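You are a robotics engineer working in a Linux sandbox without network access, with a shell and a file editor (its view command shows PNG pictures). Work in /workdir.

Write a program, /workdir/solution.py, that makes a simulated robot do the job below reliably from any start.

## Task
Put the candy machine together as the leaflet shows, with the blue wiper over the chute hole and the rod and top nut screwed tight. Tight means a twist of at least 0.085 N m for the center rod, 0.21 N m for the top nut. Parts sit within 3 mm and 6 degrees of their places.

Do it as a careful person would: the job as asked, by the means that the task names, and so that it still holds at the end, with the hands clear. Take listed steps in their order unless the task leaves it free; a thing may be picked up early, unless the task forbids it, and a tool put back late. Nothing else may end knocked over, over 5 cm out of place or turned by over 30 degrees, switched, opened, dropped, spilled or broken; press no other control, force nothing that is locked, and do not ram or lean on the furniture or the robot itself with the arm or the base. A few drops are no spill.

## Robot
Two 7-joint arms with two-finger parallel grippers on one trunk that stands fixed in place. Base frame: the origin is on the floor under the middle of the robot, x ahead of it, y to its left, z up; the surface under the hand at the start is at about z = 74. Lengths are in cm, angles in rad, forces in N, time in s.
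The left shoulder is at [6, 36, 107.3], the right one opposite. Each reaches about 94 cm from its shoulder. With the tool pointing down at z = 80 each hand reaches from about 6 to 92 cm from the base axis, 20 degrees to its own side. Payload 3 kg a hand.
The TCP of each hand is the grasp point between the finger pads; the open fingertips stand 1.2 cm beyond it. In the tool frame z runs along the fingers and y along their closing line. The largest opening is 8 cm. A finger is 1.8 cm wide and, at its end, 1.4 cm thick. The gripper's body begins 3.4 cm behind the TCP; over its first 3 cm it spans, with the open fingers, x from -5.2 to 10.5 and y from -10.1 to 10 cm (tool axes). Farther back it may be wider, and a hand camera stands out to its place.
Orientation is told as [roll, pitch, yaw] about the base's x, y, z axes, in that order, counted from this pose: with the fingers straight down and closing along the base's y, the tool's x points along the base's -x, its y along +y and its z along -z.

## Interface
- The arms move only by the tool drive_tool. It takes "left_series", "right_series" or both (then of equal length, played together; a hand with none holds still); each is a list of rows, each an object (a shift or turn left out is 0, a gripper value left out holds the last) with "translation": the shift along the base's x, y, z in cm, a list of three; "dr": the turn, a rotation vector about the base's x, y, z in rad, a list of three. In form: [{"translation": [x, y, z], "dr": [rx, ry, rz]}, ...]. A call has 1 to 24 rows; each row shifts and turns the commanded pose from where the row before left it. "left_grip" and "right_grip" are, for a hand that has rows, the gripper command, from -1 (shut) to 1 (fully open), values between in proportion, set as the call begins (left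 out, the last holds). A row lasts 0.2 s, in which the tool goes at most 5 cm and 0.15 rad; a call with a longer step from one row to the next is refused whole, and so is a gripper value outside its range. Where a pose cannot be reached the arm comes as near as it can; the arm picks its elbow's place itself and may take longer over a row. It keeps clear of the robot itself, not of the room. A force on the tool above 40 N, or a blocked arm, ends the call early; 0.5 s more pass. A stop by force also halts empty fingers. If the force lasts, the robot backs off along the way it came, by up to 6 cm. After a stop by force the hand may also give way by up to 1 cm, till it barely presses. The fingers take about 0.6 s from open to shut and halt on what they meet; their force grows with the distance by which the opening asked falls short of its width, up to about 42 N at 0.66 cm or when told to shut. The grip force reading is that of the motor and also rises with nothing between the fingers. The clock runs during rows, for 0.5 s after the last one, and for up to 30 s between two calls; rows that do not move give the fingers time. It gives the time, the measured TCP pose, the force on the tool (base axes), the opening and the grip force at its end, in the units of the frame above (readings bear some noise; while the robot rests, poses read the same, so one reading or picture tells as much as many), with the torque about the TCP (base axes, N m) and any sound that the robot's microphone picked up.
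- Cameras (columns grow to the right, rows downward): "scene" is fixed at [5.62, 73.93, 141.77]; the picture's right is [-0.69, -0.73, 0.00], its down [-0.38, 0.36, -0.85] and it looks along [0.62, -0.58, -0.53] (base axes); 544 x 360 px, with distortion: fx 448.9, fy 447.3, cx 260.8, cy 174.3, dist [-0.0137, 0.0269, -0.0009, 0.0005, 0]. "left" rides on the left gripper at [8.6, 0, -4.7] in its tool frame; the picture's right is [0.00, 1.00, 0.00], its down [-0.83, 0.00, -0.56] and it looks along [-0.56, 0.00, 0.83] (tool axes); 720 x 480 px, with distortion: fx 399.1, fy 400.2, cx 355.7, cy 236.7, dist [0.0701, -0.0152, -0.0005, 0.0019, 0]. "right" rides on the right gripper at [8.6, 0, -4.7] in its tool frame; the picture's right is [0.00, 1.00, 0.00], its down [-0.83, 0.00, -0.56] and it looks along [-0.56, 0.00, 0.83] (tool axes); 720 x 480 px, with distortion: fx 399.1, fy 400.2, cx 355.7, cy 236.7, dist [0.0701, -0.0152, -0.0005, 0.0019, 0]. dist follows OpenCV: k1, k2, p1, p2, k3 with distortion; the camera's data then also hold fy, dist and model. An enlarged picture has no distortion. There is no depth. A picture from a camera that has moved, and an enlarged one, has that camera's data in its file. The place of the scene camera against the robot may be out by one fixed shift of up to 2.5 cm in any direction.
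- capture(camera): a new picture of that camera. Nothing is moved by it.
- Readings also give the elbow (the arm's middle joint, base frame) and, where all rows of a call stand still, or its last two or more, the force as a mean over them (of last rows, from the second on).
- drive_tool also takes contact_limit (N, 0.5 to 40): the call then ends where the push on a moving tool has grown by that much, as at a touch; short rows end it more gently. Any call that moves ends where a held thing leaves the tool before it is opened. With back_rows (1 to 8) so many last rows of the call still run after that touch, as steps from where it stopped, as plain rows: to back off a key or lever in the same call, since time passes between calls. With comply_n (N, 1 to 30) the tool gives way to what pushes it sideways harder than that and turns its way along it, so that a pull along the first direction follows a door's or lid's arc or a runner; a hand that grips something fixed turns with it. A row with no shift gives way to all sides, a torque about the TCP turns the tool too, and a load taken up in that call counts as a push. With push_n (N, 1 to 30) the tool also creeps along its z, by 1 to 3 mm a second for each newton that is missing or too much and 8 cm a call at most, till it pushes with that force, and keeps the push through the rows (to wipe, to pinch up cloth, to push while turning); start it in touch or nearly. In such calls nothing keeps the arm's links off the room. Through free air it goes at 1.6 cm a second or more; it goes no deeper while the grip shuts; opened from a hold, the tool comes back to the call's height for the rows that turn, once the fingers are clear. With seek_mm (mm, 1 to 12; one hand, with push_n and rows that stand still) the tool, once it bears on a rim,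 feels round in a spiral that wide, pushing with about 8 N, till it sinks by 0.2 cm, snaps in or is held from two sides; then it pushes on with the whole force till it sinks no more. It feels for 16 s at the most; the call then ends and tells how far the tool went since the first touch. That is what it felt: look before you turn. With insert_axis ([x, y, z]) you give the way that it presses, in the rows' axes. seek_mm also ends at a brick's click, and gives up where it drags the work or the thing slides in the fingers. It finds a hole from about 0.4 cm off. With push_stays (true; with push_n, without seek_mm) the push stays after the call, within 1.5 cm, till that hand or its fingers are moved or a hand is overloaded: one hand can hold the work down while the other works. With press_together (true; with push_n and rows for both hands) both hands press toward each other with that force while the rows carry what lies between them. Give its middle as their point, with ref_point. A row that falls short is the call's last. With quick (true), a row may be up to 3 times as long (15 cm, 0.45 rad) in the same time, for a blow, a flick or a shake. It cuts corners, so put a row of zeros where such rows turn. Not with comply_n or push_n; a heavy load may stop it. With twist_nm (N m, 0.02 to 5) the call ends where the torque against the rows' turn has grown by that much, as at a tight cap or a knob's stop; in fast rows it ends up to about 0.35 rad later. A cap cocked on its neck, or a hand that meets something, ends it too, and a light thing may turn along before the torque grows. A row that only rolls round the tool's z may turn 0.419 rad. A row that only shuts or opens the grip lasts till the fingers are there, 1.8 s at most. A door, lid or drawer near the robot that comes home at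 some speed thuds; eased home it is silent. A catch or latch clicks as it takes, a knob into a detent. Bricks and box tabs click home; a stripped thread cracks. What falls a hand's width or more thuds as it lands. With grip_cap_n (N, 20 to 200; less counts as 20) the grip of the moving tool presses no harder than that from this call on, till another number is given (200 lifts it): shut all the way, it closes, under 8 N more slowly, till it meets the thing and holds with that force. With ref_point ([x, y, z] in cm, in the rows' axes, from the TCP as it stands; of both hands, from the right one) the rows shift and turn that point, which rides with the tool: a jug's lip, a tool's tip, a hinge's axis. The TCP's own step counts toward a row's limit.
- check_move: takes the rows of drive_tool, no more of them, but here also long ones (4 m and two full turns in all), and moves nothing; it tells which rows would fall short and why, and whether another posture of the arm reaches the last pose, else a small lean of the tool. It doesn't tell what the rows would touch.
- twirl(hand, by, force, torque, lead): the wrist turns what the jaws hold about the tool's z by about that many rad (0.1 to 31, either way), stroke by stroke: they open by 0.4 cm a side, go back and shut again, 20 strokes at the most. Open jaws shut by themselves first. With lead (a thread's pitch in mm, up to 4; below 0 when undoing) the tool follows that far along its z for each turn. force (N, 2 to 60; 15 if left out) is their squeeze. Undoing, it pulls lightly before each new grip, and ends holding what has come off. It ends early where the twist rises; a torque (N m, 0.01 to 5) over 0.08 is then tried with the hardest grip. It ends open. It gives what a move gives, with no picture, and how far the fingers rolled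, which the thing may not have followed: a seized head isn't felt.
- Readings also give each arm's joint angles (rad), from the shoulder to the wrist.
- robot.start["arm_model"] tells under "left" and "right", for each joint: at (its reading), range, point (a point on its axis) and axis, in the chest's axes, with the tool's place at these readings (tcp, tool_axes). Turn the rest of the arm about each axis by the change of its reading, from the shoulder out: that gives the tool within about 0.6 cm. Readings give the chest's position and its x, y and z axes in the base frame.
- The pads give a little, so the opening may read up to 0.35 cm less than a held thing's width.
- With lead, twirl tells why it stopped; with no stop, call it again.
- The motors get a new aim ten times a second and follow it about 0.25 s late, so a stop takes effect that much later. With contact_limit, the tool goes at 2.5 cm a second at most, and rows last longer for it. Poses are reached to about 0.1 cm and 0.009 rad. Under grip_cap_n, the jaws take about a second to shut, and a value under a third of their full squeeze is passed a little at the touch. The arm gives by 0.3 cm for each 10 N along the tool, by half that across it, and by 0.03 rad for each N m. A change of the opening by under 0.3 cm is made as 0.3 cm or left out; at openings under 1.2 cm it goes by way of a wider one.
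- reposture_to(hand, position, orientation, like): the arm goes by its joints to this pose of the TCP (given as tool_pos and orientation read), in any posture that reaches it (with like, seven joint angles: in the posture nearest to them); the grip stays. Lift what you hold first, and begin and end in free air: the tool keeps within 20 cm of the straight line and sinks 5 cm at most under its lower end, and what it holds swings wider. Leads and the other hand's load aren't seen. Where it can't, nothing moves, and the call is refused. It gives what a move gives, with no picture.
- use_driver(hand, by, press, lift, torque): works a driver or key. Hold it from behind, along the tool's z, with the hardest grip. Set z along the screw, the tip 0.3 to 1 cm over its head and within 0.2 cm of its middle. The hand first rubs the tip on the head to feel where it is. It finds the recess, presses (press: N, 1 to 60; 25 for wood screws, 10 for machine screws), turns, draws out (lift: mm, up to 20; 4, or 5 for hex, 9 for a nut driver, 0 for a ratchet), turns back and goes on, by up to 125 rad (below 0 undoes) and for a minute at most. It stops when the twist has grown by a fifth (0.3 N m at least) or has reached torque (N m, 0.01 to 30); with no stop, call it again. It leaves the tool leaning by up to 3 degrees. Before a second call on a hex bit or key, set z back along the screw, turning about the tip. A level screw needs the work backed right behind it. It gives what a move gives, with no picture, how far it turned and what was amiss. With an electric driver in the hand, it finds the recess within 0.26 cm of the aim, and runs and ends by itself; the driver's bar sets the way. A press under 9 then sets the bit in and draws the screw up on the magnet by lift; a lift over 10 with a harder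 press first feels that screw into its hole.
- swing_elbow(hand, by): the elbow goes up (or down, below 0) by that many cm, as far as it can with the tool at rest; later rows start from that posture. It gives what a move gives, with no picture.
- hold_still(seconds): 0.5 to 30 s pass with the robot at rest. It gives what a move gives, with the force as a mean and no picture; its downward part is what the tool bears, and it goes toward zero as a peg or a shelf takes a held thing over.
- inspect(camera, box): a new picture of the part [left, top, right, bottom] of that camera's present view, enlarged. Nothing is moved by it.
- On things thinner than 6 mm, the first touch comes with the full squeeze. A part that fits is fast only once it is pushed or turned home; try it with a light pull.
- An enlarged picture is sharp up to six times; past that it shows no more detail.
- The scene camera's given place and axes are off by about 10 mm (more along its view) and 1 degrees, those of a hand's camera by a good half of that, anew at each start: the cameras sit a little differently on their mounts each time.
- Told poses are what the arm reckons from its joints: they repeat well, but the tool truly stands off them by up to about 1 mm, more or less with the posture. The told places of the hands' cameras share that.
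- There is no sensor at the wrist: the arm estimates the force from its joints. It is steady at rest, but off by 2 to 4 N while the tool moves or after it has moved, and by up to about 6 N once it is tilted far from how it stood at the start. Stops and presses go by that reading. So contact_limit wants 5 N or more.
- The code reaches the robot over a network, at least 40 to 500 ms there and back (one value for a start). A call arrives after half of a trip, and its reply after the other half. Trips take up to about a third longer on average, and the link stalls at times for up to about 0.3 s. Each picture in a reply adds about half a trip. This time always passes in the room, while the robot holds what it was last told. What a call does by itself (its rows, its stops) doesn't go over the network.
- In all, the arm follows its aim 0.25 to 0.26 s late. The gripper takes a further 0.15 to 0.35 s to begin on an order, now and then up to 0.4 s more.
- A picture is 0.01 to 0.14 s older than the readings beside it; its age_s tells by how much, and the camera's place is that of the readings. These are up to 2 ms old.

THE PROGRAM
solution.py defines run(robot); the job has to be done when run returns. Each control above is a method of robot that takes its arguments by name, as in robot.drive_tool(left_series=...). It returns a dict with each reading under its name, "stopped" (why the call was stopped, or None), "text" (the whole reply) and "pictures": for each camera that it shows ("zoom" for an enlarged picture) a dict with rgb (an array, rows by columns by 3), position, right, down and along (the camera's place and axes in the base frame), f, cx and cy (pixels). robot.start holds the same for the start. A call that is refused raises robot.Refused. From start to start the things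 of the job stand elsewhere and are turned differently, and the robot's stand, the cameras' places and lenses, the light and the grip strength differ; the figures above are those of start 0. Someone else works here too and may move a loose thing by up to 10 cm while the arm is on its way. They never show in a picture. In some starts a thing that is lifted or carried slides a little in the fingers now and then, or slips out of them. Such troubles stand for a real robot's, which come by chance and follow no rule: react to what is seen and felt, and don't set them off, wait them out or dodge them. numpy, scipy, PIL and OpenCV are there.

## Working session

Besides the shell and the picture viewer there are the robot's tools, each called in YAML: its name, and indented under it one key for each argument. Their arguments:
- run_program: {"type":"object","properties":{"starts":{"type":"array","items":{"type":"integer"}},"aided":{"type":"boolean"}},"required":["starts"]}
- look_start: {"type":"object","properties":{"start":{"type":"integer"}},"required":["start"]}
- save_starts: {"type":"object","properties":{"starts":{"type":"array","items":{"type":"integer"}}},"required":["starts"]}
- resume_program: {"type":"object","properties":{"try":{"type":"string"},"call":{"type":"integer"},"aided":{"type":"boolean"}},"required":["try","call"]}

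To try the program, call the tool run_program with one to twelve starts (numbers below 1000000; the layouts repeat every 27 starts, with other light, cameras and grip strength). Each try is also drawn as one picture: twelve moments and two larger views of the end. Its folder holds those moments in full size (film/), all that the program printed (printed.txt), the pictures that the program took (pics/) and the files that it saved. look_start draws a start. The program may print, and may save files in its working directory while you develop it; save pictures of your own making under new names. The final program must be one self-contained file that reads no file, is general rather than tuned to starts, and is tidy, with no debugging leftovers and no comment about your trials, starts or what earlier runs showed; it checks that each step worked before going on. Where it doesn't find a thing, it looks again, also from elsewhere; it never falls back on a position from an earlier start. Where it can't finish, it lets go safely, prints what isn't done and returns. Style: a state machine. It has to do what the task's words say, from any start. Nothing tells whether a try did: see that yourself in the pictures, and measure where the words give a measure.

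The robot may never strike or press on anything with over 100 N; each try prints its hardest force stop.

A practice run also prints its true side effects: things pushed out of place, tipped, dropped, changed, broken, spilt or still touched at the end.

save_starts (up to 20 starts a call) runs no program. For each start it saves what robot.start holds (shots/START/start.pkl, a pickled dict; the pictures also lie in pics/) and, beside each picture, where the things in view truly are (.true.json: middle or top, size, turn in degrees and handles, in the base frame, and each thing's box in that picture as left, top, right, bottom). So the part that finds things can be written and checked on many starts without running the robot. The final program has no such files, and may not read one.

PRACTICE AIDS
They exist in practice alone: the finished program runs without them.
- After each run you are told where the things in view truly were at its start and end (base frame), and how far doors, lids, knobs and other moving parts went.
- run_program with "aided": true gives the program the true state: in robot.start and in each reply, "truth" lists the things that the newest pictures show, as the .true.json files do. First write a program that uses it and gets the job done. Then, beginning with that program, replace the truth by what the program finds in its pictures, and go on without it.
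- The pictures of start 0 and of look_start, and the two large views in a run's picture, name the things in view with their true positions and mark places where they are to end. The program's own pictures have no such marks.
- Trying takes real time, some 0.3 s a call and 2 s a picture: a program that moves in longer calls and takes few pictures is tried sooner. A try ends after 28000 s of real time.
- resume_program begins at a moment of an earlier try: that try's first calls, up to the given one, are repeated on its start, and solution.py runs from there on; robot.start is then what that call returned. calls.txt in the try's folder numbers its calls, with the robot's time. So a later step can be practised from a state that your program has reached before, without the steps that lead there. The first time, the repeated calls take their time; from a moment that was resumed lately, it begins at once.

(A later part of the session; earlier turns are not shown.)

View /workdir/runs/052_start1024/film.png

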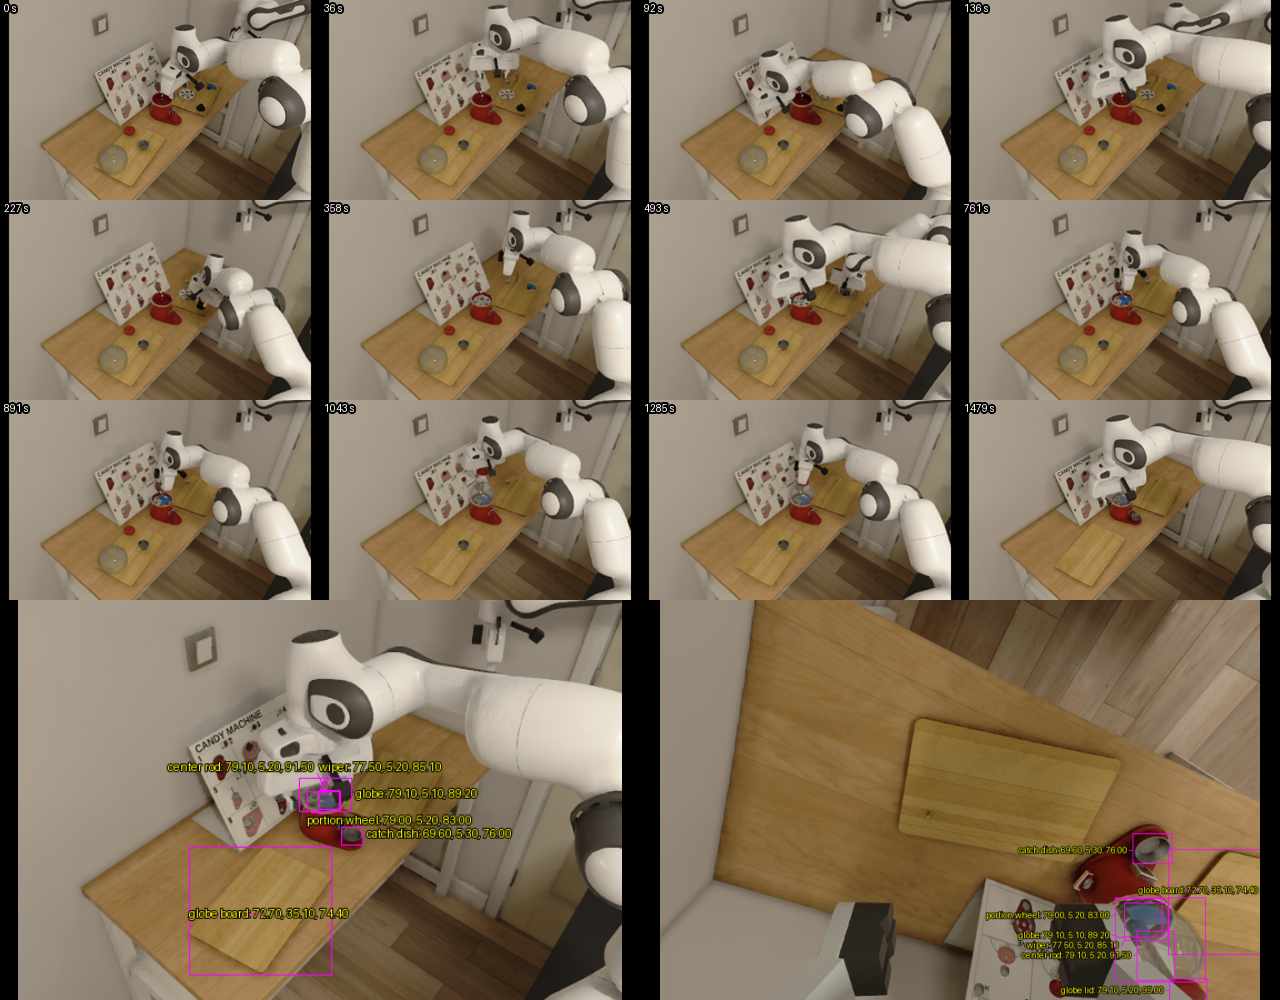

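```bash
cd /workdir && cat runs/052_start1024/printed.txt; ls runs/052_start1024 runs/052_start1024/film; ls runs/052_start1024/pics | tail -30; tail -30 runs/052_start1024/calls.txt
```

```text
check: the wheel is 0.09 cm beside its seat, -0.01 cm above it and 6 degrees off
pick: the wiper is no longer where it was
runs/052_start1024:
calls.txt
film
film.png
pics
printed.txt
solution.py

runs/052_start1024/film:
00_0s.png
01_36s.png
02_92s.png
03_136s.png
04_227s.png
05_358s.png
06_493s.png
07_761s.png
08_891s.png
09_1043s.png
10_1285s.png
11_1479s.png
783_zoom.json
783_zoom.png
785_zoom.json
785_zoom.png
787_zoom.json
787_zoom.png
796_zoom.json
796_zoom.png
930_zoom.json
930_zoom.png
932_zoom.json
932_zoom.png
934_zoom.json
934_zoom.png
945_zoom.json
945_zoom.png
955_zoom.json
955_zoom.png
962_zoom.json
962_zoom.png
964_zoom.json
964_zoom.png
966_zoom.json
966_zoom.png
976_zoom.json
976_zoom.png
978_zoom.json
978_zoom.png
980_zoom.json
980_zoom.png
895 1434.0 s inspect
896 1435.2 s check_move
897 1439.4 s drive_tool
898 1441.3 s swing_elbow
899 1442.1 s drive_tool
900 1442.9 s drive_tool
901 1444.0 s hold_still
902 1444.2 s inspect
903 1446.3 s hold_still
904 1446.4 s inspect
905 1447.6 s hold_still
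906 1447.7 s inspect
907 1453.2 s drive_tool
908 1454.4 s drive_tool
909 1455.6 s drive_tool
910 1456.8 s drive_tool
911 1458.6 s drive_tool
912 1461.1 s drive_tool
913 1462.3 s drive_tool
914 1464.1 s drive_tool
915 1465.2 s hold_still
916 1465.3 s inspect
917 1466.5 s hold_still
918 1466.6 s inspect
919 1470.3 s hold_still
920 1470.5 s inspect
921 1473.0 s drive_tool
922 1476.0 s drive_tool
923 1476.2 s check_move
924 1479.2 s drive_tool
```

```bash
cd /workdir && ls runs/052_start1024/pics/*.png | xargs -n1 basename | sort -n | tr '\n' ' '; cat tools/plist.py; python3 -c "
from PIL import Image
ims=[Image.open('runs/052_start1024/film/%s'%f) for f in ['08_891s.png','09_1043s.png','10_1285s.png','11_1479s.png']]
print(ims[0].size)
w,h=ims[0].size
o=Image.new('RGB',(w*2,h*2))
for i,m in enumerate(ims): o.paste(m,((i%2)*w,(i//2)*h))
o.save('/tmp/o.png')
"
```

```text
000_left.png 000_right.png 000_scene.png 005_left.png 009_left.png 012_zoom.png 016_zoom.png 019_zoom.png 020_zoom.png 026_right.png 029_right.png 033_zoom.png 036_zoom.png 040_zoom.png 041_zoom.png 045_left.png 050_left.png 052_zoom.png 057_zoom.png 064_right.png 068_right.png 075_left.png 080_left.png 085_zoom.png 090_zoom.png 095_zoom.png 099_zoom.png 104_zoom.png 109_zoom.png 116_zoom.png 121_zoom.png 126_zoom.png 139_zoom.png 144_zoom.png 152_zoom.png 159_zoom.png 164_zoom.png 168_zoom.png 173_zoom.png 182_zoom.png 192_zoom.png 199_zoom.png 202_zoom.png 204_zoom.png 216_zoom.png 218_zoom.png 220_zoom.png 228_zoom.png 238_zoom.png 246_zoom.png 248_zoom.png 250_zoom.png 262_zoom.png 264_zoom.png 266_zoom.png 275_left.png 277_zoom.png 281_zoom.png 286_zoom.png 290_zoom.png 295_zoom.png 304_zoom.png 309_zoom.png 311_zoom.png 314_zoom.png 325_zoom.png 328_zoom.png 330_zoom.png 337_zoom.png 346_left.png 348_zoom.png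 352_zoom.png 358_right.png 362_right.png 367_zoom.png 371_zoom.png 376_zoom.png 386_zoom.png 394_zoom.png 396_zoom.png 398_zoom.png 410_zoom.png 412_zoom.png 414_zoom.png 422_zoom.png 431_zoom.png 436_zoom.png 438_zoom.png 440_zoom.png 451_zoom.png 453_zoom.png 455_zoom.png 465_zoom.png 651_zoom.png 653_zoom.png 655_zoom.png 660_zoom.png 670_zoom.png 678_zoom.png 680_zoom.png 682_zoom.png 686_zoom.png 688_zoom.png 690_zoom.png 701_zoom.png 703_zoom.png 705_zoom.png 711_zoom.png 720_zoom.png 725_zoom.png 727_zoom.png 730_zoom.png 741_zoom.png 743_zoom.png 745_zoom.png 752_zoom.png 761_zoom.png 769_zoom.png 771_zoom.png 773_zoom.png 783_zoom.png 785_zoom.png 787_zoom.png 796_zoom.png 930_zoom.png 932_zoom.png 934_zoom.png 945_zoom.png 955_zoom.png 962_zoom.png 964_zoom.png 966_zoom.png 976_zoom.png 978_zoom.png 980_zoom.png from dev import *
run=sys.argv[1]; a,b=int(sys.argv[2]),int(sys.argv[3]); ims=[];lab=[]
for n in pnums(run):
    if a<=n<=b:
        d=ppic(run,n); ims.append(d['rgb'][:,:,::-1]); lab.append(f"{n} {d['tool'][:3,3].round().astype(int).tolist()}")
sheet(ims,'/tmp/o.png',int(sys.argv[4]) if len(sys.argv)>4 else 8,1600//(int(sys.argv[4]) if len(sys.argv)>4 else 8),lab); print(len(ims))
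(640, 400)
```

View /tmp/o.png

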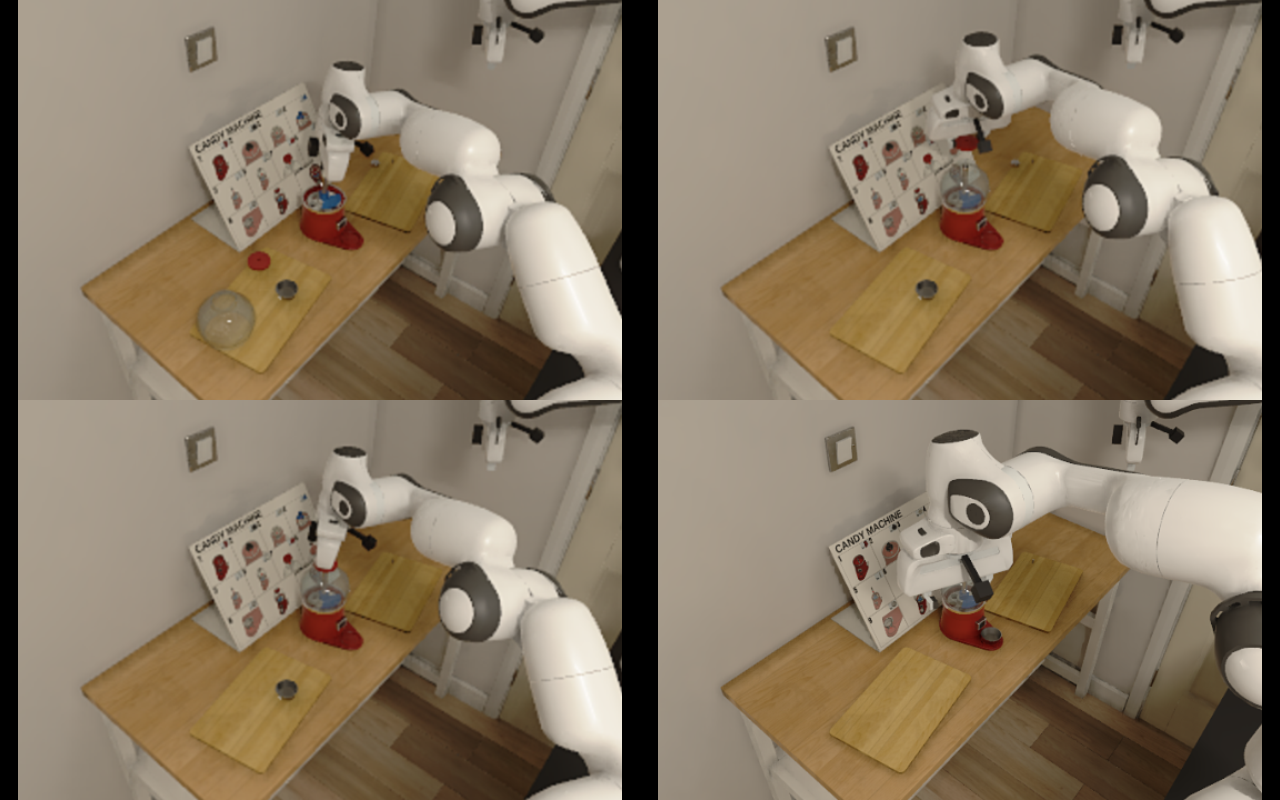

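```bash
cd /workdir && python3 -c "
from PIL import Image
a=Image.open('runs/052_start1024/film.png').crop((880,770,1000,860)).resize((480,360),Image.LANCZOS)
b=Image.open('runs/052_start1024/film/11_1479s.png').crop((340,135,440,210)).resize((480,360),Image.LANCZOS)
ims=[a,b]+[Image.open('runs/052_start1024/pics/%d_zoom.png'%n).convert('RGB').resize((480,360)) for n in (761,769,783,796,930,934,980)]
o=Image.new('RGB',(1440,1080))
for i,m in enumerate(ims): o.paste(m,((i%3)*480,(i//3)*360))
o.save('/tmp/o.png')
"
```

```text
(no output)
```

View /tmp/o.png

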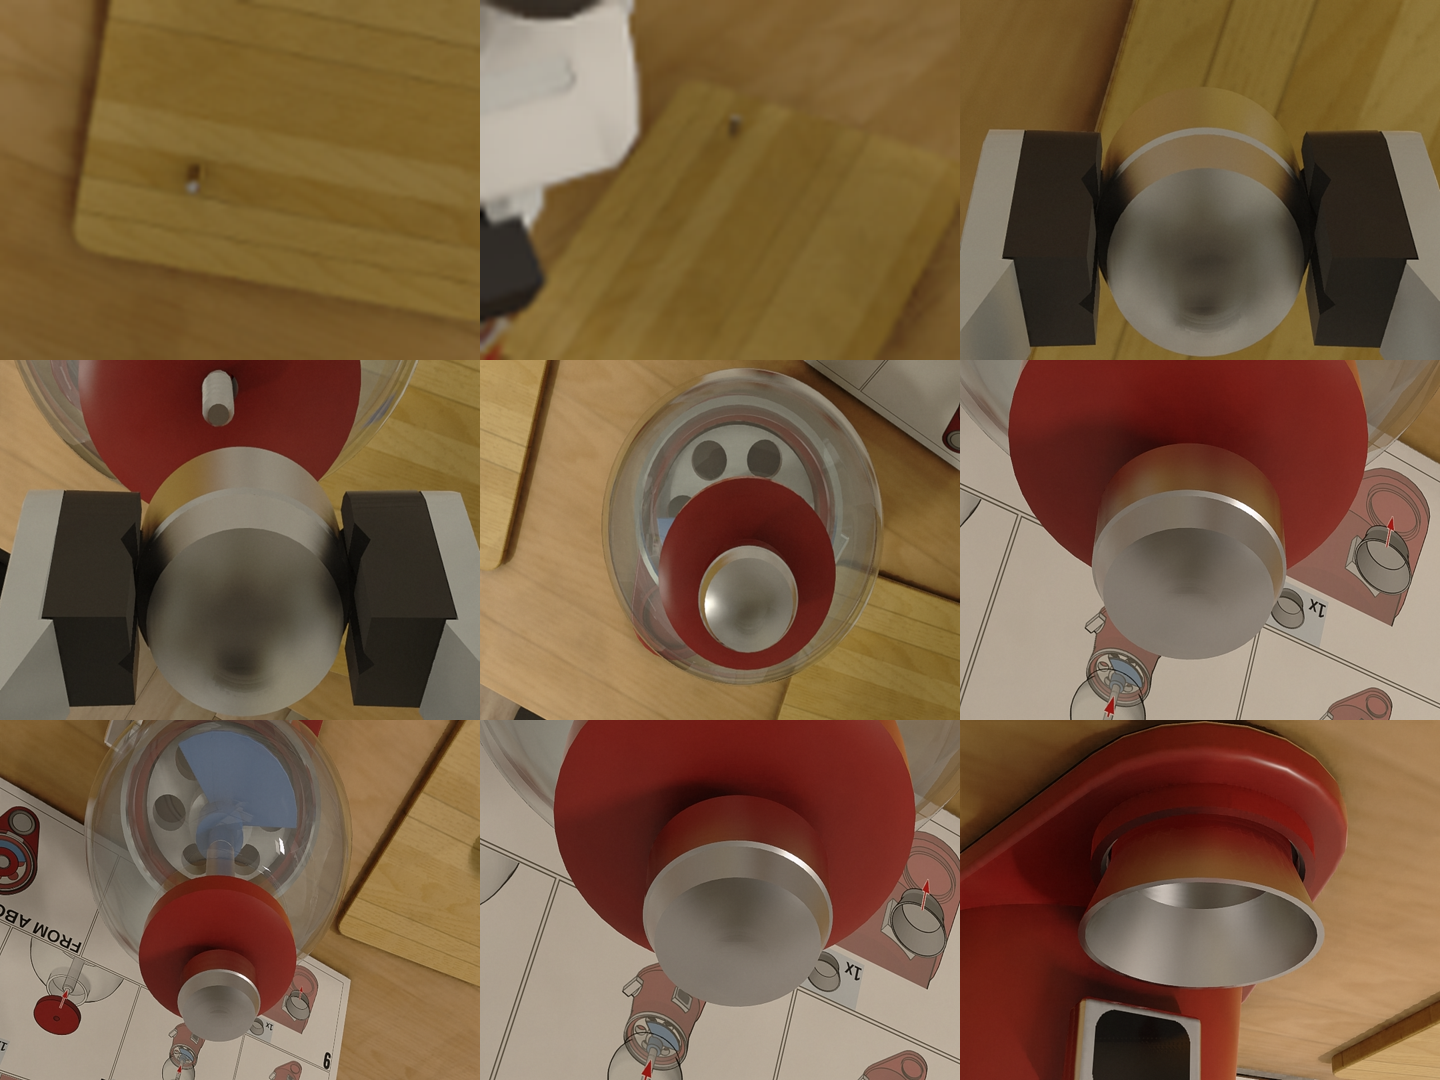

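```bash
cd /workdir; wc -l src/*.py; cat src/d_hand.py
```

```text
   222 src/a_geometry.py
   185 src/b_models.py
   266 src/c_vision.py
   309 src/d_hand.py
   317 src/e_room.py
   276 src/f_plan.py
   197 src/g_find.py
   194 src/h_crew.py
   234 src/i_work.py
   177 src/j_job.py
  2377 total
# ---------------------------------------------------------------- the hands

DOWN = np.diag([-1.0, 1.0, -1.0])
CAMERA_SLANT = rad(34.25)
NOMINAL_MOUNT = pose([8.56, 0, -4.69], turn([0, -CAMERA_SLANT, 0]) @ turn(UP * np.pi / 2))
PICTURE = np.array([720, 480])
WIDEST = 8.0
UPPER_ARM, FOREARM, FOREARM_KINK, FOLDED_REACH = 32.65, 39.27, rad(12.1), 22.5
WRIST_BACK, WRIST_ASIDE, WRIST_RANGE = 20.7, 8.8, rad(162)
ELBOW_ROOM = 3.5
HOME_REACH = 53.0
FELL_SHORT = 'it fell short'


def tool_pose(position, yaw=0.0, pitch=0.0):
    """The fingers point down; pitch leans the wrist away from the camera's side."""
    return pose(position, turn(UP * yaw) @ turn([0, pitch, 0]) @ DOWN)


def lean_and_yaw(T):
    """A tool's orientation as a turn about the upright, then a lean about a level axis."""
    lean = turn_onto(-UP, T[:3, 2])
    return turn_of(lean), bearing(-(lean.T @ T[:3, 0]))


def find_pads(first, second):
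    """About where the pads are, from what is darker in either of two views, each given with its opening."""
    shifts = np.random.default_rng(0).normal(size=(6000, 1, 3)) * [0.7, 0.7, 1.1] @ NOMINAL_MOUNT[:3, :3].T
    face = np.array([(0.88, y, z) for y in (0.15, 0.5, 0.85) for z in np.arange(-0.4, 1, 0.15)])
    beside = np.r_[face[:10] + [0, 0.95, 0], [(0.72, y, z) for y in (0.1, 0.3, 0.5, 0.7, 0.9) for z in (1.25, 1.45)]]
    for jitter in (0.2, 0.1, 0.05, 0.0):
        scores = 0.0
        for (width, view), (_, other), side in ((*pair, side) for pair in ((first, second), (second, first)) for side in (-1, 1)):
            darker = np.clip((other.blurred(1)[0] - view.blurred(1)[0]).mean(-1) / 0.4, 0, 1)
            for points, sign in ((face, 1), (beside, -1)):
                pixels = view.project((points + [0, width / 2, 0]) * [1, side, 1] + shifts).astype(np.float32)
                scores += sign * cv2.remap(darker - 0.5 * (sign > 0) * view.filled, pixels, None, cv2.INTER_LINEAR).sum(1)
        best = shifts[np.argsort(-scores)[:30]]
        shifts = np.repeat(best, 60, 0) + jitter * np.random.default_rng(0).normal(size=(1800, 1, 3))
    return pose(best[0, 0])


class Trouble(Exception):
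    """A step did not work out. It uses up so many tries."""
    tries = 1


class Lost(Trouble):
    """A thing was looked for everywhere in vain."""
    tries = 4


class NoWay(Trouble):
    """No way leads to a place; nothing has been disturbed."""


class Hand:
    """One arm with its gripper and its camera. load is the part it holds, at pose hold in the tool frame."""

    def __init__(self, robot, side):
        self.robot, self.side = robot, side
        start = robot.start
        self.chest, self.model = start['chest position'], start['arm_model'][side]
        self.shoulder = np.add(self.chest, self.model['point'][0])
        self.outward = 1 if side == 'left' else -1
        self.middle_yaw = -self.outward * rad(45)
        self.mount = NOMINAL_MOUNT
        self.load = self.hold = self.clasped = None
        self.opening = WIDEST
        self.lens = {key: start['pictures'][side][key] for key in ('f', 'cx', 'cy')}
        self.note(start)
        self.pose = self.measured

    def note(self, reply):
        side = self.side
        rotation = Rotation.from_euler('xyz', reply[side + '_orientation']).as_matrix()
        self.measured = pose(reply[side + '_tool_pos'], rotation @ DOWN)
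        self.width = reply[side + '_width']
        self.force = np.array(reply[side + '_force'])
        self.torque = np.array(reply[side + '_wrist_torque'])
        self.joints = np.array(reply[side + '_joint angles'])
        self.elbow = np.array(reply[side + '_elbow'])
        self.reply = reply
        return reply

    def take(self, part, place):
        self.load, self.hold, self.clasped = part, inverse(self.measured) @ place, self.width
        part.pose, part.placed = None, False

    def release(self):
        part, self.load = self.load, None
        part.pose = self.held_pose()
        return part

    def held_pose(self):
        return self.measured @ self.hold

    def tool_for(self, place):
        return place @ inverse(self.hold)

    def points(self):
        """Points of the hand and its load in the tool frame."""
        return np.concatenate([HAND_BODY, finger_points(self.width)] + ([apply(self.hold, self.load.points())] if self.load else []))

    def own_move(self, control, **options):
        """Runs a control that chooses the tool's way by itself."""
        reply = self.note(getattr(self.robot, control)(hand=self.side, **options))
        self.pose = self.measured
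        return reply

    def rows(self, path):
        """The rows for a path, in the steps that the robot resolves, and the pose at which they end."""
        rows, at = [], self.pose
        for T in path:
            shift, vector = np.round((T - at)[:3, 3], 2), np.round(turn_of(T @ inverse(at)), 4)
            rows.append({'translation': shift.tolist(), 'dr': vector.tolist()})
            at = pose(at[:3, 3] + shift, turn(vector) @ at[:3, :3])
        return rows, at

    def drive(self, path, **options):
        """Goes through the poses, a row each. Tells why it was stopped, if it was."""
        for first in range(0, len(path), 24):
            rows, end = self.rows(path[first:first + 24])
            reply = self.note(self.robot.drive_tool(**{self.side + '_series': rows}, **options))
            short = norm((self.measured - end)[:3, 3]) > 0.7 or norm(turn_of(self.measured @ inverse(end))) > 0.05
            stopped = reply['stopped'] or short and FELL_SHORT
            self.pose = self.measured if stopped else end
            if self.load and self.width < self.clasped - 0.5:
                raise Trouble(f'the {self.release().name} slipped out of the fingers')
            if stopped:
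                return stopped
        return None

    def posture(self, poses):
        """With the elbow up: reach to spare either way, the wrist's bend, and its turn from the middle of its range."""
        z = poses[..., :3, 2]
        flange = poses[..., :3, 3] - WRIST_BACK * z - self.shoulder
        forearm = unit(flange)
        for _ in range(3):
            ahead = forearm + 0.35 * unit(flange)
            outward = unit(ahead - dot(ahead, z)[..., None] * z)
            wrist = flange - WRIST_ASIDE * outward
            reach = norm(wrist, axis=-1)
            cosine = (FOREARM ** 2 + reach ** 2 - UPPER_ARM ** 2) / (2 * FOREARM * reach)
            dip = np.arccos(np.clip(cosine, -1, 1)) - np.arcsin(wrist[..., 2] / reach) + FOREARM_KINK
            forearm = np.cos(dip)[..., None] * unit(wrist * [1, 1, 0]) - np.sin(dip)[..., None] * UP
        bend = np.arctan2(dot(forearm, outward), dot(forearm, z))
        yaw = np.arctan2(dot(outward, -poses[..., :3, 1]), dot(outward, -poses[..., :3, 0]))
        return np.minimum(UPPER_ARM + FOREARM - reach, reach - FOLDED_REACH), bend, wrap(yaw - self.middle_yaw)

    def ease(self, poses):
        """How far inside the arm's limits the poses lie, in about cm."""
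        spare, bend, yaw = self.posture(poses)
        return np.min([spare, 1.6 + 4 * bend, 12 * (WRIST_RANGE - abs(yaw))], 0)

    def way(self, start, end, step=4.0, turn_step=0.13):
        """Poses on a straight line, turning the way round that the wrist allows."""
        (lean0, yaw0), (lean1, yaw1) = lean_and_yaw(start), lean_and_yaw(end)
        swing = wrap(bearing(end[:3, 3] - self.shoulder) - bearing(start[:3, 3] - self.shoulder))
        yaw = self.posture(end)[2] - self.posture(start)[2] + swing
        yaw += wrap(yaw1 - yaw0 - yaw)
        shift = end[:3, 3] - start[:3, 3]
        count = int(np.ceil(max(norm(shift) / step, np.hypot(abs(yaw), 1.3 * norm(lean1 - lean0)) / turn_step, 0.5)))
        return [pose(start[:3, 3] + share * shift,
                     turn(lean0 + share * (lean1 - lean0)) @ turn(UP * (yaw0 + share * yaw)) @ DOWN)
                for share in np.arange(1, count + 1) / count]

    def move(self, target, step=4.0, **options):
        return self.drive(self.way(self.pose, target, step), **options)

    def shift(self, by, step=4.0, **options):
        return self.move(pose(by) @ self.pose, step, **options)

    def glide(self, target, point, **options):
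        """Goes to a target in ever shorter legs, making up for how far friction holds a point of the tool aside."""
        approach = unit(target[:3, 3] - self.pose[:3, 3])
        distance = norm(target[:3, 3] - self.pose[:3, 3])
        offset = np.zeros(3)
        for left, step in ((1.5, 0.5), (0.8, 0.25), (0.35, 0.15), (0.0, 0.12)):
            if left < distance:
                aim = shifted(target, -left * approach)
                stopped = self.move(shifted(aim, offset), step, **options)
                if stopped:
                    return stopped
                offset += 0.8 * (apply(aim, point) - apply(self.measured, point)) * [1, 1, 0]
        return None

    def back_off(self, distance, **options):
        return self.move(self.pose @ lift(-distance), 1.0, **options)

    def feel_in(self):
        """Presses lightly down and feels round for the way in."""
        self.drive([self.pose] * 2, push_n=8, seek_mm=3, insert_axis=[0, 0, -1])
        self.pose = self.measured

    def set_width(self, width, **options):
        command = float(np.clip(2 * width / WIDEST - 1, -1, 1))
        self.drive([self.pose], **{self.side + '_grip': command}, **options)

    def rest(self, seconds=0.5):
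        self.note(self.robot.hold_still(seconds=seconds))

    def picture(self, box=None):
        if box is None:
            return self.robot.capture(camera=self.side)['pictures'][self.side]
        return self.robot.inspect(camera=self.side, box=[int(edge) for edge in box])['pictures']['zoom']

    def box_round(self, point, size):
        """The part of the picture that shows about size cm round a point of the tool frame."""
        x, y, z = apply(inverse(self.mount), point)
        f = self.lens['f'] / max(z, 1.0)
        half = np.clip(f * size / 2, 40, 240) * PICTURE / PICTURE[1]
        centre = np.clip([self.lens['cx'] + f * x, self.lens['cy'] + f * y], half, PICTURE - half)
        return np.r_[centre - half, centre + half]

    def look(self, point=None, size=None, screens=()):
        """A view of everything, or an enlarged one of about size cm round a point."""
        self.rest()
        box = None if point is None else self.box_round(apply(inverse(self.measured), point), size)
        return View(self.picture(box), self.measured @ self.mount, [(fingers_shape(self.width), self.measured), *screens])

    def can_follow(self, corners):
        """Asks the robot whether the tool can go through these poses."""
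        path = [T for a, b in itertools.pairwise([self.pose, *corners]) for T in self.way(a, b, 20, 0.5)]
        return 'fall short' not in self.robot.check_move(**{self.side + '_series': self.rows(path[:24])[0]})['text']

    def follow(self, corners):
        """Goes by way of the corners, and halts to put the elbow up wherever that is about to stick out."""
        path, least = [], 0
        for a, b in itertools.pairwise([self.pose, *corners]):
            if not np.allclose(a, b):
                path += self.way(a, b) + [b]
        while path:
            count = max(least, [*self.elbow_sticks_out(path), True].index(True))
            stopped = self.drive(path[:count])
            path, least = path[count:], 2
            if stopped:
                return stopped
            if path:
                self.raise_elbow()
        return None

    def links(self, joints):
        """The places and axes of the arm's joints, and the TCP, at these angles."""
        T, places, axes = pose(self.chest), [], []
        for place, axis, angle in zip(np.array(self.model['point']), unit(np.array(self.model['axis'])), joints - self.model['at']):
            places.append(apply(T, place))
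            axes.append(T[:3, :3] @ axis)
            T = T @ pose(place, turn(axis * angle)) @ pose(-place)
        return np.array(places), np.array(axes), apply(T, self.model['tcp'])

    def elbow_sticks_out(self, path):
        """For each pose of a path, whether the elbow will stand out sideways, where the room is not known.

        The arm follows its tool with the least motion of its joints, so the elbow drifts.
        """
        joints = self.joints
        places, axes, tcp = self.links(joints)
        for a, b in itertools.pairwise([self.pose, *path]):
            jacobian = np.c_[np.cross(axes, tcp - places), 100 * axes].T
            joints = joints + np.linalg.pinv(jacobian, 0.01) @ np.r_[(b - a)[:3, 3], 100 * turn_of(b @ inverse(a))]
            places, axes, tcp = self.links(joints)
            elbow, wrist = self.outward * (places[3:5] - self.shoulder)[:, 1]
            yield bool(elbow > max(ELBOW_ROOM, wrist / 2 + 1))

    def raise_elbow(self):
        self.own_move('swing_elbow', by=20)
        self.unwind()

    def unwind(self):
        """With the upper arm upright, the first and third joints can wind up against each other; this undoes that."""
        first, second, third, *others = self.joints.tolist()
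        if abs(third) > 0.5 and abs(second) < 0.15:
            with suppress(self.robot.Refused):
                self.own_move('reposture_to', like=[first + third, float(second * np.cos(third)), 0.0, *others],
                              position=self.reply[self.side + '_tool_pos'], orientation=self.reply[self.side + '_orientation'])

    def settle(self, target):
        """In free air, brings the arm back to its usual posture, and the tool back to its target."""
        if self.elbow_swing() > rad(20) and self.posture(target)[1] > 0.5:
            self.raise_elbow()
        self.unwind()
        if self.pose is self.measured or norm((self.measured - self.pose)[:3, 3]) > 0.2:
            self.pose = self.measured
            self.move(target)

    def elbow_swing(self):
        """The angle by which the elbow is off its highest place."""
        axis = unit(apply(self.measured, -WRIST_BACK * UP) - self.shoulder)
        return abs(np.arcsin(unit(np.cross(axis, self.elbow - self.shoulder)) @ UP))

    def finger_views(self, width, boxes):
        """Views in the tool frame with the fingers at an opening, each with the opening as measured."""
        self.set_width(width)
        self.rest()
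        return [(self.width, View(self.picture(box), NOMINAL_MOUNT)) for box in boxes]

    def calibrate(self):
        """Finds how the camera sits on the hand from the finger pads in its pictures; tells how well they fit."""
        rough = find_pads(*self.finger_views(WIDEST, [None]), *self.finger_views(1.2, [None]))
        self.mount, seen = inverse(rough) @ NOMINAL_MOUNT, []
        for width, middles, size in ((1.2, [0], 3.4), (4, [0], 4.8), (WIDEST, [-4.4, 4.4], 3.4)):
            seen += self.finger_views(width, [self.box_round([0.5, y, 0], size) for y in middles])
        fit = refine([pads_shape(width) for width, _ in seen], rough, [view for _, view in seen],
                     (0.25, 0.15, 0.1, 0.08), (2, 2, 2, 0.01, 0.01, 0.01))
        self.mount = inverse(fit.pose) @ NOMINAL_MOUNT
        return fit.support
```

```bash
cd /workdir && cat src/e_room.py
```

```text
# ---------------------------------------------------------------- the parts and the room that things take up

class Solid:
    """A box, or with two half sizes a cylinder or a ring, that tells how far points are from it."""
    ring = 0.0

    def __init__(self, T, half, corners, rounding=0.0, ring=0.0):
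        self.into, self.half, self.rounding, self.ring = inverse(T), np.array(half) - rounding, rounding, ring
        self.corners = apply(T, corners)

    def distance(self, points):
        local = abs(apply(self.into, points))
        if len(self.half) == 2:
            local = np.stack([abs(np.hypot(local[..., 0], local[..., 1]) - self.ring), local[..., 2]], -1)
        beyond = local - self.half
        return norm(np.maximum(beyond, 0), axis=-1) + np.minimum(beyond.max(-1), 0) - self.rounding


def drum(T, radius, z0, z1, rounding=0.0):
    half = (z1 - z0) / 2
    corners = [hoop(radius - rounding * (1 - np.cos(a)), side * (half - rounding * (1 - np.sin(a))), 0.5)
               for side in (-1, 1) for a in (0, 0.5, 1)]
    return Solid(T @ lift(z0 + half), (radius, half), np.concatenate(corners), rounding)


def tube(T, inner, outer, z0, z1):
    half = (z1 - z0) / 2
    return Solid(T @ lift(z0 + half), ((outer - inner) / 2, half), np.r_[hoop(outer, -half), hoop(outer, half)],
                 ring=(outer + inner) / 2)


def block(T, x0, x1, y0, y1, z0, z1):
    low, high = np.array([x0, y0, z0]), np.array([x1, y1, z1])
    half = (high - low) / 2
    return Solid(T @ pose(low + half), half, half * list(itertools.product((-1, 1), repeat=3)))


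def grid(x0, x1, y0, y1, z0, z1, spacing=1.4):
    """Points on the faces of a box."""
    axes = [np.linspace(a, b, int(np.ceil(abs(b - a) / spacing)) + 1) for a, b in ((x0, x1), (y0, y1), (z0, z1))]
    points = np.array(list(itertools.product(*axes)))
    return points[(np.isclose(points, [x0, y0, z0]) | np.isclose(points, [x1, y1, z1])).any(1)]


def hoop(radius, z, spacing=1.5):
    corners = polygon(radius, max(6, int(2 * np.pi * radius / spacing)))
    return np.c_[corners, np.full(len(corners), z)]


HAND_BODY = np.concatenate([
    grid(-2, 2, -9.8, 9.8, -3.4, -3.4), grid(-2.7, 2.7, -10.3, 10.3, -6.5, -6.5, 1.8),
    grid(-3.2, 3.2, -10.3, 10.3, -10.5, -10.5, 3.3), grid(-5.2, -3, -1.7, 1.7, -8, -4.1, 2.0),
    [(x, y, z) for x, z in ((9.6, -4.6), (10.9, -6.4), (8.7, -8), (7.3, -6), (5, -7.5)) for y in (-1.3, 1.3)],
    grid(-3.2, 3.2, -9, -9, -15, -11, 3.3),
    hoop(4.5, -11, 2.5), hoop(4.6, -16, 3), hoop(5.5, -21, 3), hoop(5.5, -27, 3)])


def finger_points(width):
    one = np.concatenate([grid(-0.87, 0.87, 0, 1.4, 1.22, 1.22, 0.9), grid(-1, 1, 1.5, 1.5, -0.5, -0.5),
                          grid(-1.05, 1.05, 2.6, 2.6, -2.4, -2.4)]) + [0, width / 2, 0]
    return np.r_[one, one * [1, -1, 1]]


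def body_solids(tool):
    return [block(tool, -2.2, 2.2, -10, 10, -7, -3.4), block(tool, -3.2, 3.2, -10.3, 10.3, -15, -6),
            block(tool, -5.2, 10.9, -1.7, 1.7, -8, -4.1), drum(tool, 5.5, -28, -10)]


def finger_solids(tool, width):
    return [block(tool, -1, 1, *sorted(side * np.array([width / 2, width / 2 + thickness])), z0, z1)
            for side in (-1, 1) for thickness, z0, z1 in ((1.5, -1.2, 1.22), (2.6, -3.4, -1.2))]


def distance_to(solids, points):
    """How far sets of points stay from all of the solids."""
    return np.min([solid.distance(points).min(-1) for solid in solids], 0)


Patch = namedtuple('Patch', 'colour radius height marks')
Grip = namedtuple('Grip', 'width z force below aside play', defaults=[False, (0.0, 0.0, 0.0), 1.8])
Thread = namedtuple('Thread', 'length twist squeeze')
THREAD_PITCH = 0.1
RECOGNISED = 0.58


@dataclass(eq=False)
class Part:
    """What is known of a part beforehand, and where it was last seen.

    patch: the spot of colour that it shows, with the points of its own at which
    that may be centred. drums: the room that it takes up.
    seat: its place in the machine's frame. turns: how many like positions it has
    in a full turn, 0 if it is round. stops: the heights at which it is held still
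    and looked at on its way down. gate: the height at which its close fit begins.
    thread: how far it is screwed down, the twist (N m) that counts as tight, and a
    squeeze at which the pads slip a little above that. under: the grip for when it
    has fallen over. lying: the patch that it shows then, if that is another.
    A grip tells the width between the pads, the TCP's height on the part, the squeeze,
    how far beside the part's axis it is, and the play between the open fingers.
    """
    name: str
    shape: Shape
    patch: Patch
    drums: list
    grip: Grip
    seat: np.ndarray
    turns: int
    stops: tuple
    gate: float
    thread: Thread = None
    under: Grip = None
    lying: Patch = None
    pose: np.ndarray = None
    placed: bool = False
    tight: bool = False

    def done(self):
        return self.placed and (self.tight or not self.thread)

    def note(self, fit):
        """Takes a fit for the part's pose if it is good enough, and tells whether it was.

        A rim that is seen edge-on fits any straight line, so a flat part on its side needs more support.
        """
        good = fit.support > RECOGNISED + 0.14 * (abs(fit.pose[2, 2]) < 0.85 and self.shape.height < 3)
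        if good:
            self.pose = fit.pose
        return good

    def on_post(self):
        return self.seat[0, 3] == 0

    def grips(self):
        """The grips to try as the part lies: the one that faces up first, and those with little play last."""
        grips = [self.under, self.grip] if lean_of(self.pose) > rad(70) else [self.grip, self.under]
        grips = grips if abs(self.pose[2, 2]) < 0.8 else grips[:1]
        return grips + [grip._replace(play=0.8) for grip in grips]

    def mark(self):
        return apply(self.pose, self.patch.marks[0])

    def solids(self):
        return [drum(self.pose, *size) for size in self.drums]

    def points(self):
        return np.concatenate([hoop(radius, z) for radius, z0, z1, *_ in self.drums
                               for z in np.linspace(max(z0, 0), z1, int((z1 - z0) / 3) + 2)])

    def middle(self):
        return apply(self.pose, self.shape.middle)

    def lowest(self):
        return apply(self.pose, self.points())[:, 2].min()

    def size(self):
        return max(2 * self.shape.radius, self.shape.height)


def list_parts():
    """The parts in the leaflet's order."""
    steel = (-0.18, 0.44, -0.05)
    return [
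        Part('gear', gear_shape(), Patch((-0.16, 0.44, -1.5), 2.3, 1.6, [0.9 * UP]), [(2.45, 0, 0.8), (1.3, 0, 2.8)],
             Grip(2.2, 3.1, 40), lift(7.0), 6, (17.0,), SQUARE_Z, under=Grip(4.9, -0.35, 30, True)),
        Part('wheel', wheel_shape(), Patch((-0.18, 0.45, 0.3), 4.3, 1.8, [1.1 * UP]), [(4.4, 0, 1.1), (1.86, 0, 2.4)],
             Grip(3.34, 2.7, 40), lift(7.8), 6, (17.0,), 9.8, under=Grip(3.4, -0.55, 30, True, (0, 2.75, 0), 0.8)),
        Part('wiper', wiper_shape(), Patch((-0.82, 0.92, -0.47), 2.6, 1.1, [(2.2, 0, 0.4)]), [(4.4, 0, 0.25), (1.3, 0, 1.7)],
             Grip(2.6, 1.9, 40), lift(10.2), 1, (17.0,), SQUARE_Z, under=Grip(2.6, -0.1, 40, True)),
        Part('rod', rod_shape(), Patch(steel, 0.5, 10.0, [9.3 * UP]), [(0.7, 0, 8.6), (0.3, 0, 10.9)],
             Grip(1.4, 7.9, 40), lift(SQUARE_Z), 0, (16.0,), POST_Z, Thread(0.6, 0.085, 22), Grip(1.4, 2.4, 40, True),
             Patch(steel, 0.7, 1.2, np.outer([1, 3.2, 5.4, 7.6], UP))),
        Part('globe', globe_shape(), Patch((-0.12, 0.23, 0.0), 6.3, 5.7, [5 * UP]), [(6.6, -1.3, 10.1, 5.6), (2.7, 9, 11.15)],
             Grip(5.4, 11.3, 25), lift(LEDGE_Z), 0, (25.5, 12.5), RIM_Z, under=Grip(0.3, -0.3, 30, True, (0, 5.03, 0))),
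        Part('lid', lid_shape(), Patch((0.84, 0.29, -1.0), 2.8, 2.0, [1.3 * UP]), [(2.9, 0, 1.6)],
             Grip(5.8, 1.8, 25), lift(20.1), 0, (26.5,), 22.8, under=Grip(5.8, 0.25, 25, True)),
        Part('nut', nut_shape(), Patch(steel, 1.3, 2.1, [1.4 * UP]), [(1.4, 0, 2.3)],
             Grip(2.8, 1.85, 40), lift(21.7), 0, (25.5,), 22.8, Thread(0.6, 0.21, 28), Grip(2.8, 0.35, 40, True)),
        Part('dish', dish_shape(), Patch(steel, 2.6, 2.4, [1.7 * UP]), [(2.7, 0, 2.0)],
             Grip(5.4, 2.3, 20), pose([SEAT_X, 0, 0.95]), 0, (7.5,), 1.3, under=Grip(4.2, -0.5, 20, True))]


BOARD_Z = 0.9
CARRY_Z = 13.5
HANGING = 3.5
AMPLE = 3.0
BATCH = 300


def carried(poses, points):
    return points @ np.swapaxes(poses[..., :3, :3], -1, -2) + poses[..., None, :3, 3]


class Room:
    """Where the machine, the leaflet and the parts are. free holds points that are known to lie in free air."""

    def __init__(self, free):
        self.free = free
        self.machine = self.frame = None
        self.leaflet = []
        self.parts = list_parts()
        self.extras = []
        self.bounds = (-25.0, 20.0, -56.0, 56.0)

    @property
    def table(self):
        return self.machine[2, 3]

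    def part(self, name):
        return next(part for part in self.parts if part.name == name)

    def put_machine(self, T):
        """Notes where the base stands; what sits in it goes along."""
        for part in self.parts:
            if part.placed:
                part.pose = T @ inverse(self.machine) @ part.pose
        self.machine = T

    def seat_error(self, part):
        """How far a part is from its seat: aside, above, and in angle."""
        off = inverse(self.machine @ part.seat) @ part.pose
        twist = abs(wrap(bearing(off[:3, 0]), 2 * np.pi / part.turns)) if part.turns else 0.0
        x, y, above = apply(off, part.shape.middle) - part.shape.middle
        return np.hypot(x, y), above, max(lean_of(off), twist)

    def judge(self, part):
        """Notes whether a part is in its seat, or on its thread; the wheel's seat is turned as the gear is."""
        aside, above, angle = self.seat_error(part)
        part.placed = aside < 0.28 and angle < rad(5) and above < (part.thread.length + 0.4 if part.thread else 0.25)
        part.tight = part.tight and part.placed and above < 0.35
        if part.placed and part.name == 'gear':
            wheel = self.part('wheel')
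            wheel.seat = pose(wheel.seat[:3, 3]) @ spin(bearing((inverse(self.machine) @ part.pose)[:3, 0]))

    def over_well(self, T):
        return norm((T - self.machine)[:2, 3]) < 5

    def let_fall(self, part):
        """Notes that a part which nothing holds has come down, onto the table or towards its seat."""
        ground = self.table + (part.seat[2, 3] if self.over_well(part.pose) else BOARD_Z)
        part.pose = shifted(part.pose, min(ground - part.lowest(), 0) * UP)

    def due(self, part):
        return all(other.done() for other in self.parts[:self.parts.index(part)])

    def before(self, part):
        """The room as it will be when all that comes before a part is in its seat."""
        room = copy.copy(self)
        count = self.parts.index(part)
        room.parts = [replace(other, pose=self.machine @ other.seat) for other in self.parts[:count]] + self.parts[count:]
        return room

    def with_hand(self, hand):
        """The room with a hand and its load standing in it."""
        room = copy.copy(self)
        room.extras = [*self.extras, *body_solids(hand.pose), *finger_solids(hand.pose, hand.width)]
        if hand.load:
            room.extras += replace(hand.load, pose=hand.held_pose()).solids()
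        return room

    def put_leaflet(self, T, half_width):
        leaning = T @ pose(rotation=turn([0, -LEAFLET_LEAN, 0]))
        self.leaflet = [block(leaning, -1.5, 0.1, -half_width, half_width, 0, 30.3),
                        block(T, -15.5, -7, -half_width, half_width, 0, 12), block(T, -7, -3, -half_width, half_width, 0, 5)]

    def put_table(self, T):
        """Notes the frame in which the table's bounds are told; till the leaflet is seen, all behind the base counts as it."""
        self.frame = levelled(T)
        self.put_leaflet(self.frame @ pose([-9, 0, 0]), 40)

    def solids(self, without=None):
        T = self.machine
        solids = [drum(T, 6.2, 0, 1.0), drum(T, 5.8, 0, FLOOR_Z), tube(T, 4.6, 5.8, 0, RIM_Z), drum(T, 0.5, 0, POST_Z),
                  block(T, 0, 12.8, -3.4, 3.4, 0, 1.3), block(T, 0, 6.45, -1.7, 1.7, 0, 5.5),
                  block(T, -2.2, 2.2, 0, 7.6, 2.7, 5.4), *self.leaflet, *self.extras]
        for part in self.parts:
            if part is not without and part.pose is not None:
                solids += part.solids()
        return solids

    def walls(self):
        """Whatever lies behind the table and beside it counts as a wall, with things hanging on it.

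        A side wall runs on past the table's front, till it nears a place that is known to be free.
        """
        back, front, left, right = self.bounds
        x, y, _ = apply(inverse(self.frame), self.free).T
        left_end, right_end = (max(front, x[gap < HANGING + 2].min(initial=130) - 12) for gap in (y - left, right - y))
        grounds = np.array([(back - 40, back, left, right), (back, left_end, left - 40, left), (back, right_end, right, right + 40)])
        return [block(self.frame, *(ground + [-out, out, -out, out]), z, 100)
                for ground in grounds for out, z in ((0, 0), (HANGING, 25))]

    def headroom(self, without=None):
        """A height that clears all loose parts, wherever they may have been moved."""
        heights = [part.size() if part.pose is None else np.ptp(apply(part.pose, part.points())[:, 2])
                   for part in self.parts if part is not without and not part.placed]
        return min(BOARD_Z + max(heights, default=0) + 2.5, CARRY_Z)

    def clearance(self, poses, points, without=None, floor=BOARD_Z):
        """For each pose, how far the points that ride with it stay from everything."""
        if poses[..., 0, 0].size > BATCH:
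            flat = poses.reshape(-1, 4, 4)
            return np.concatenate([self.clearance(flat[first:first + BATCH], points, without, floor)
                                   for first in range(0, len(flat), BATCH)]).reshape(poses.shape[:-2])
        world = carried(poses, points)
        least = np.minimum(world[..., 2].min(-1) - self.table - floor, AMPLE)
        centres, extent = world.mean(-2), norm(points - points.mean(0), axis=1).max()
        for solid in self.solids(without) + self.walls():
            near = solid.distance(centres) < extent + AMPLE
            least[near] = np.minimum(least[near], solid.distance(world[near]).min(-1))
        return least

    def screens(self, without=None):
        """What may hide a thing from a camera."""
        return [(MACHINE, self.machine)] + [(part.shape, part.pose) for part in self.parts
                                            if part is not without and part.pose is not None]
```

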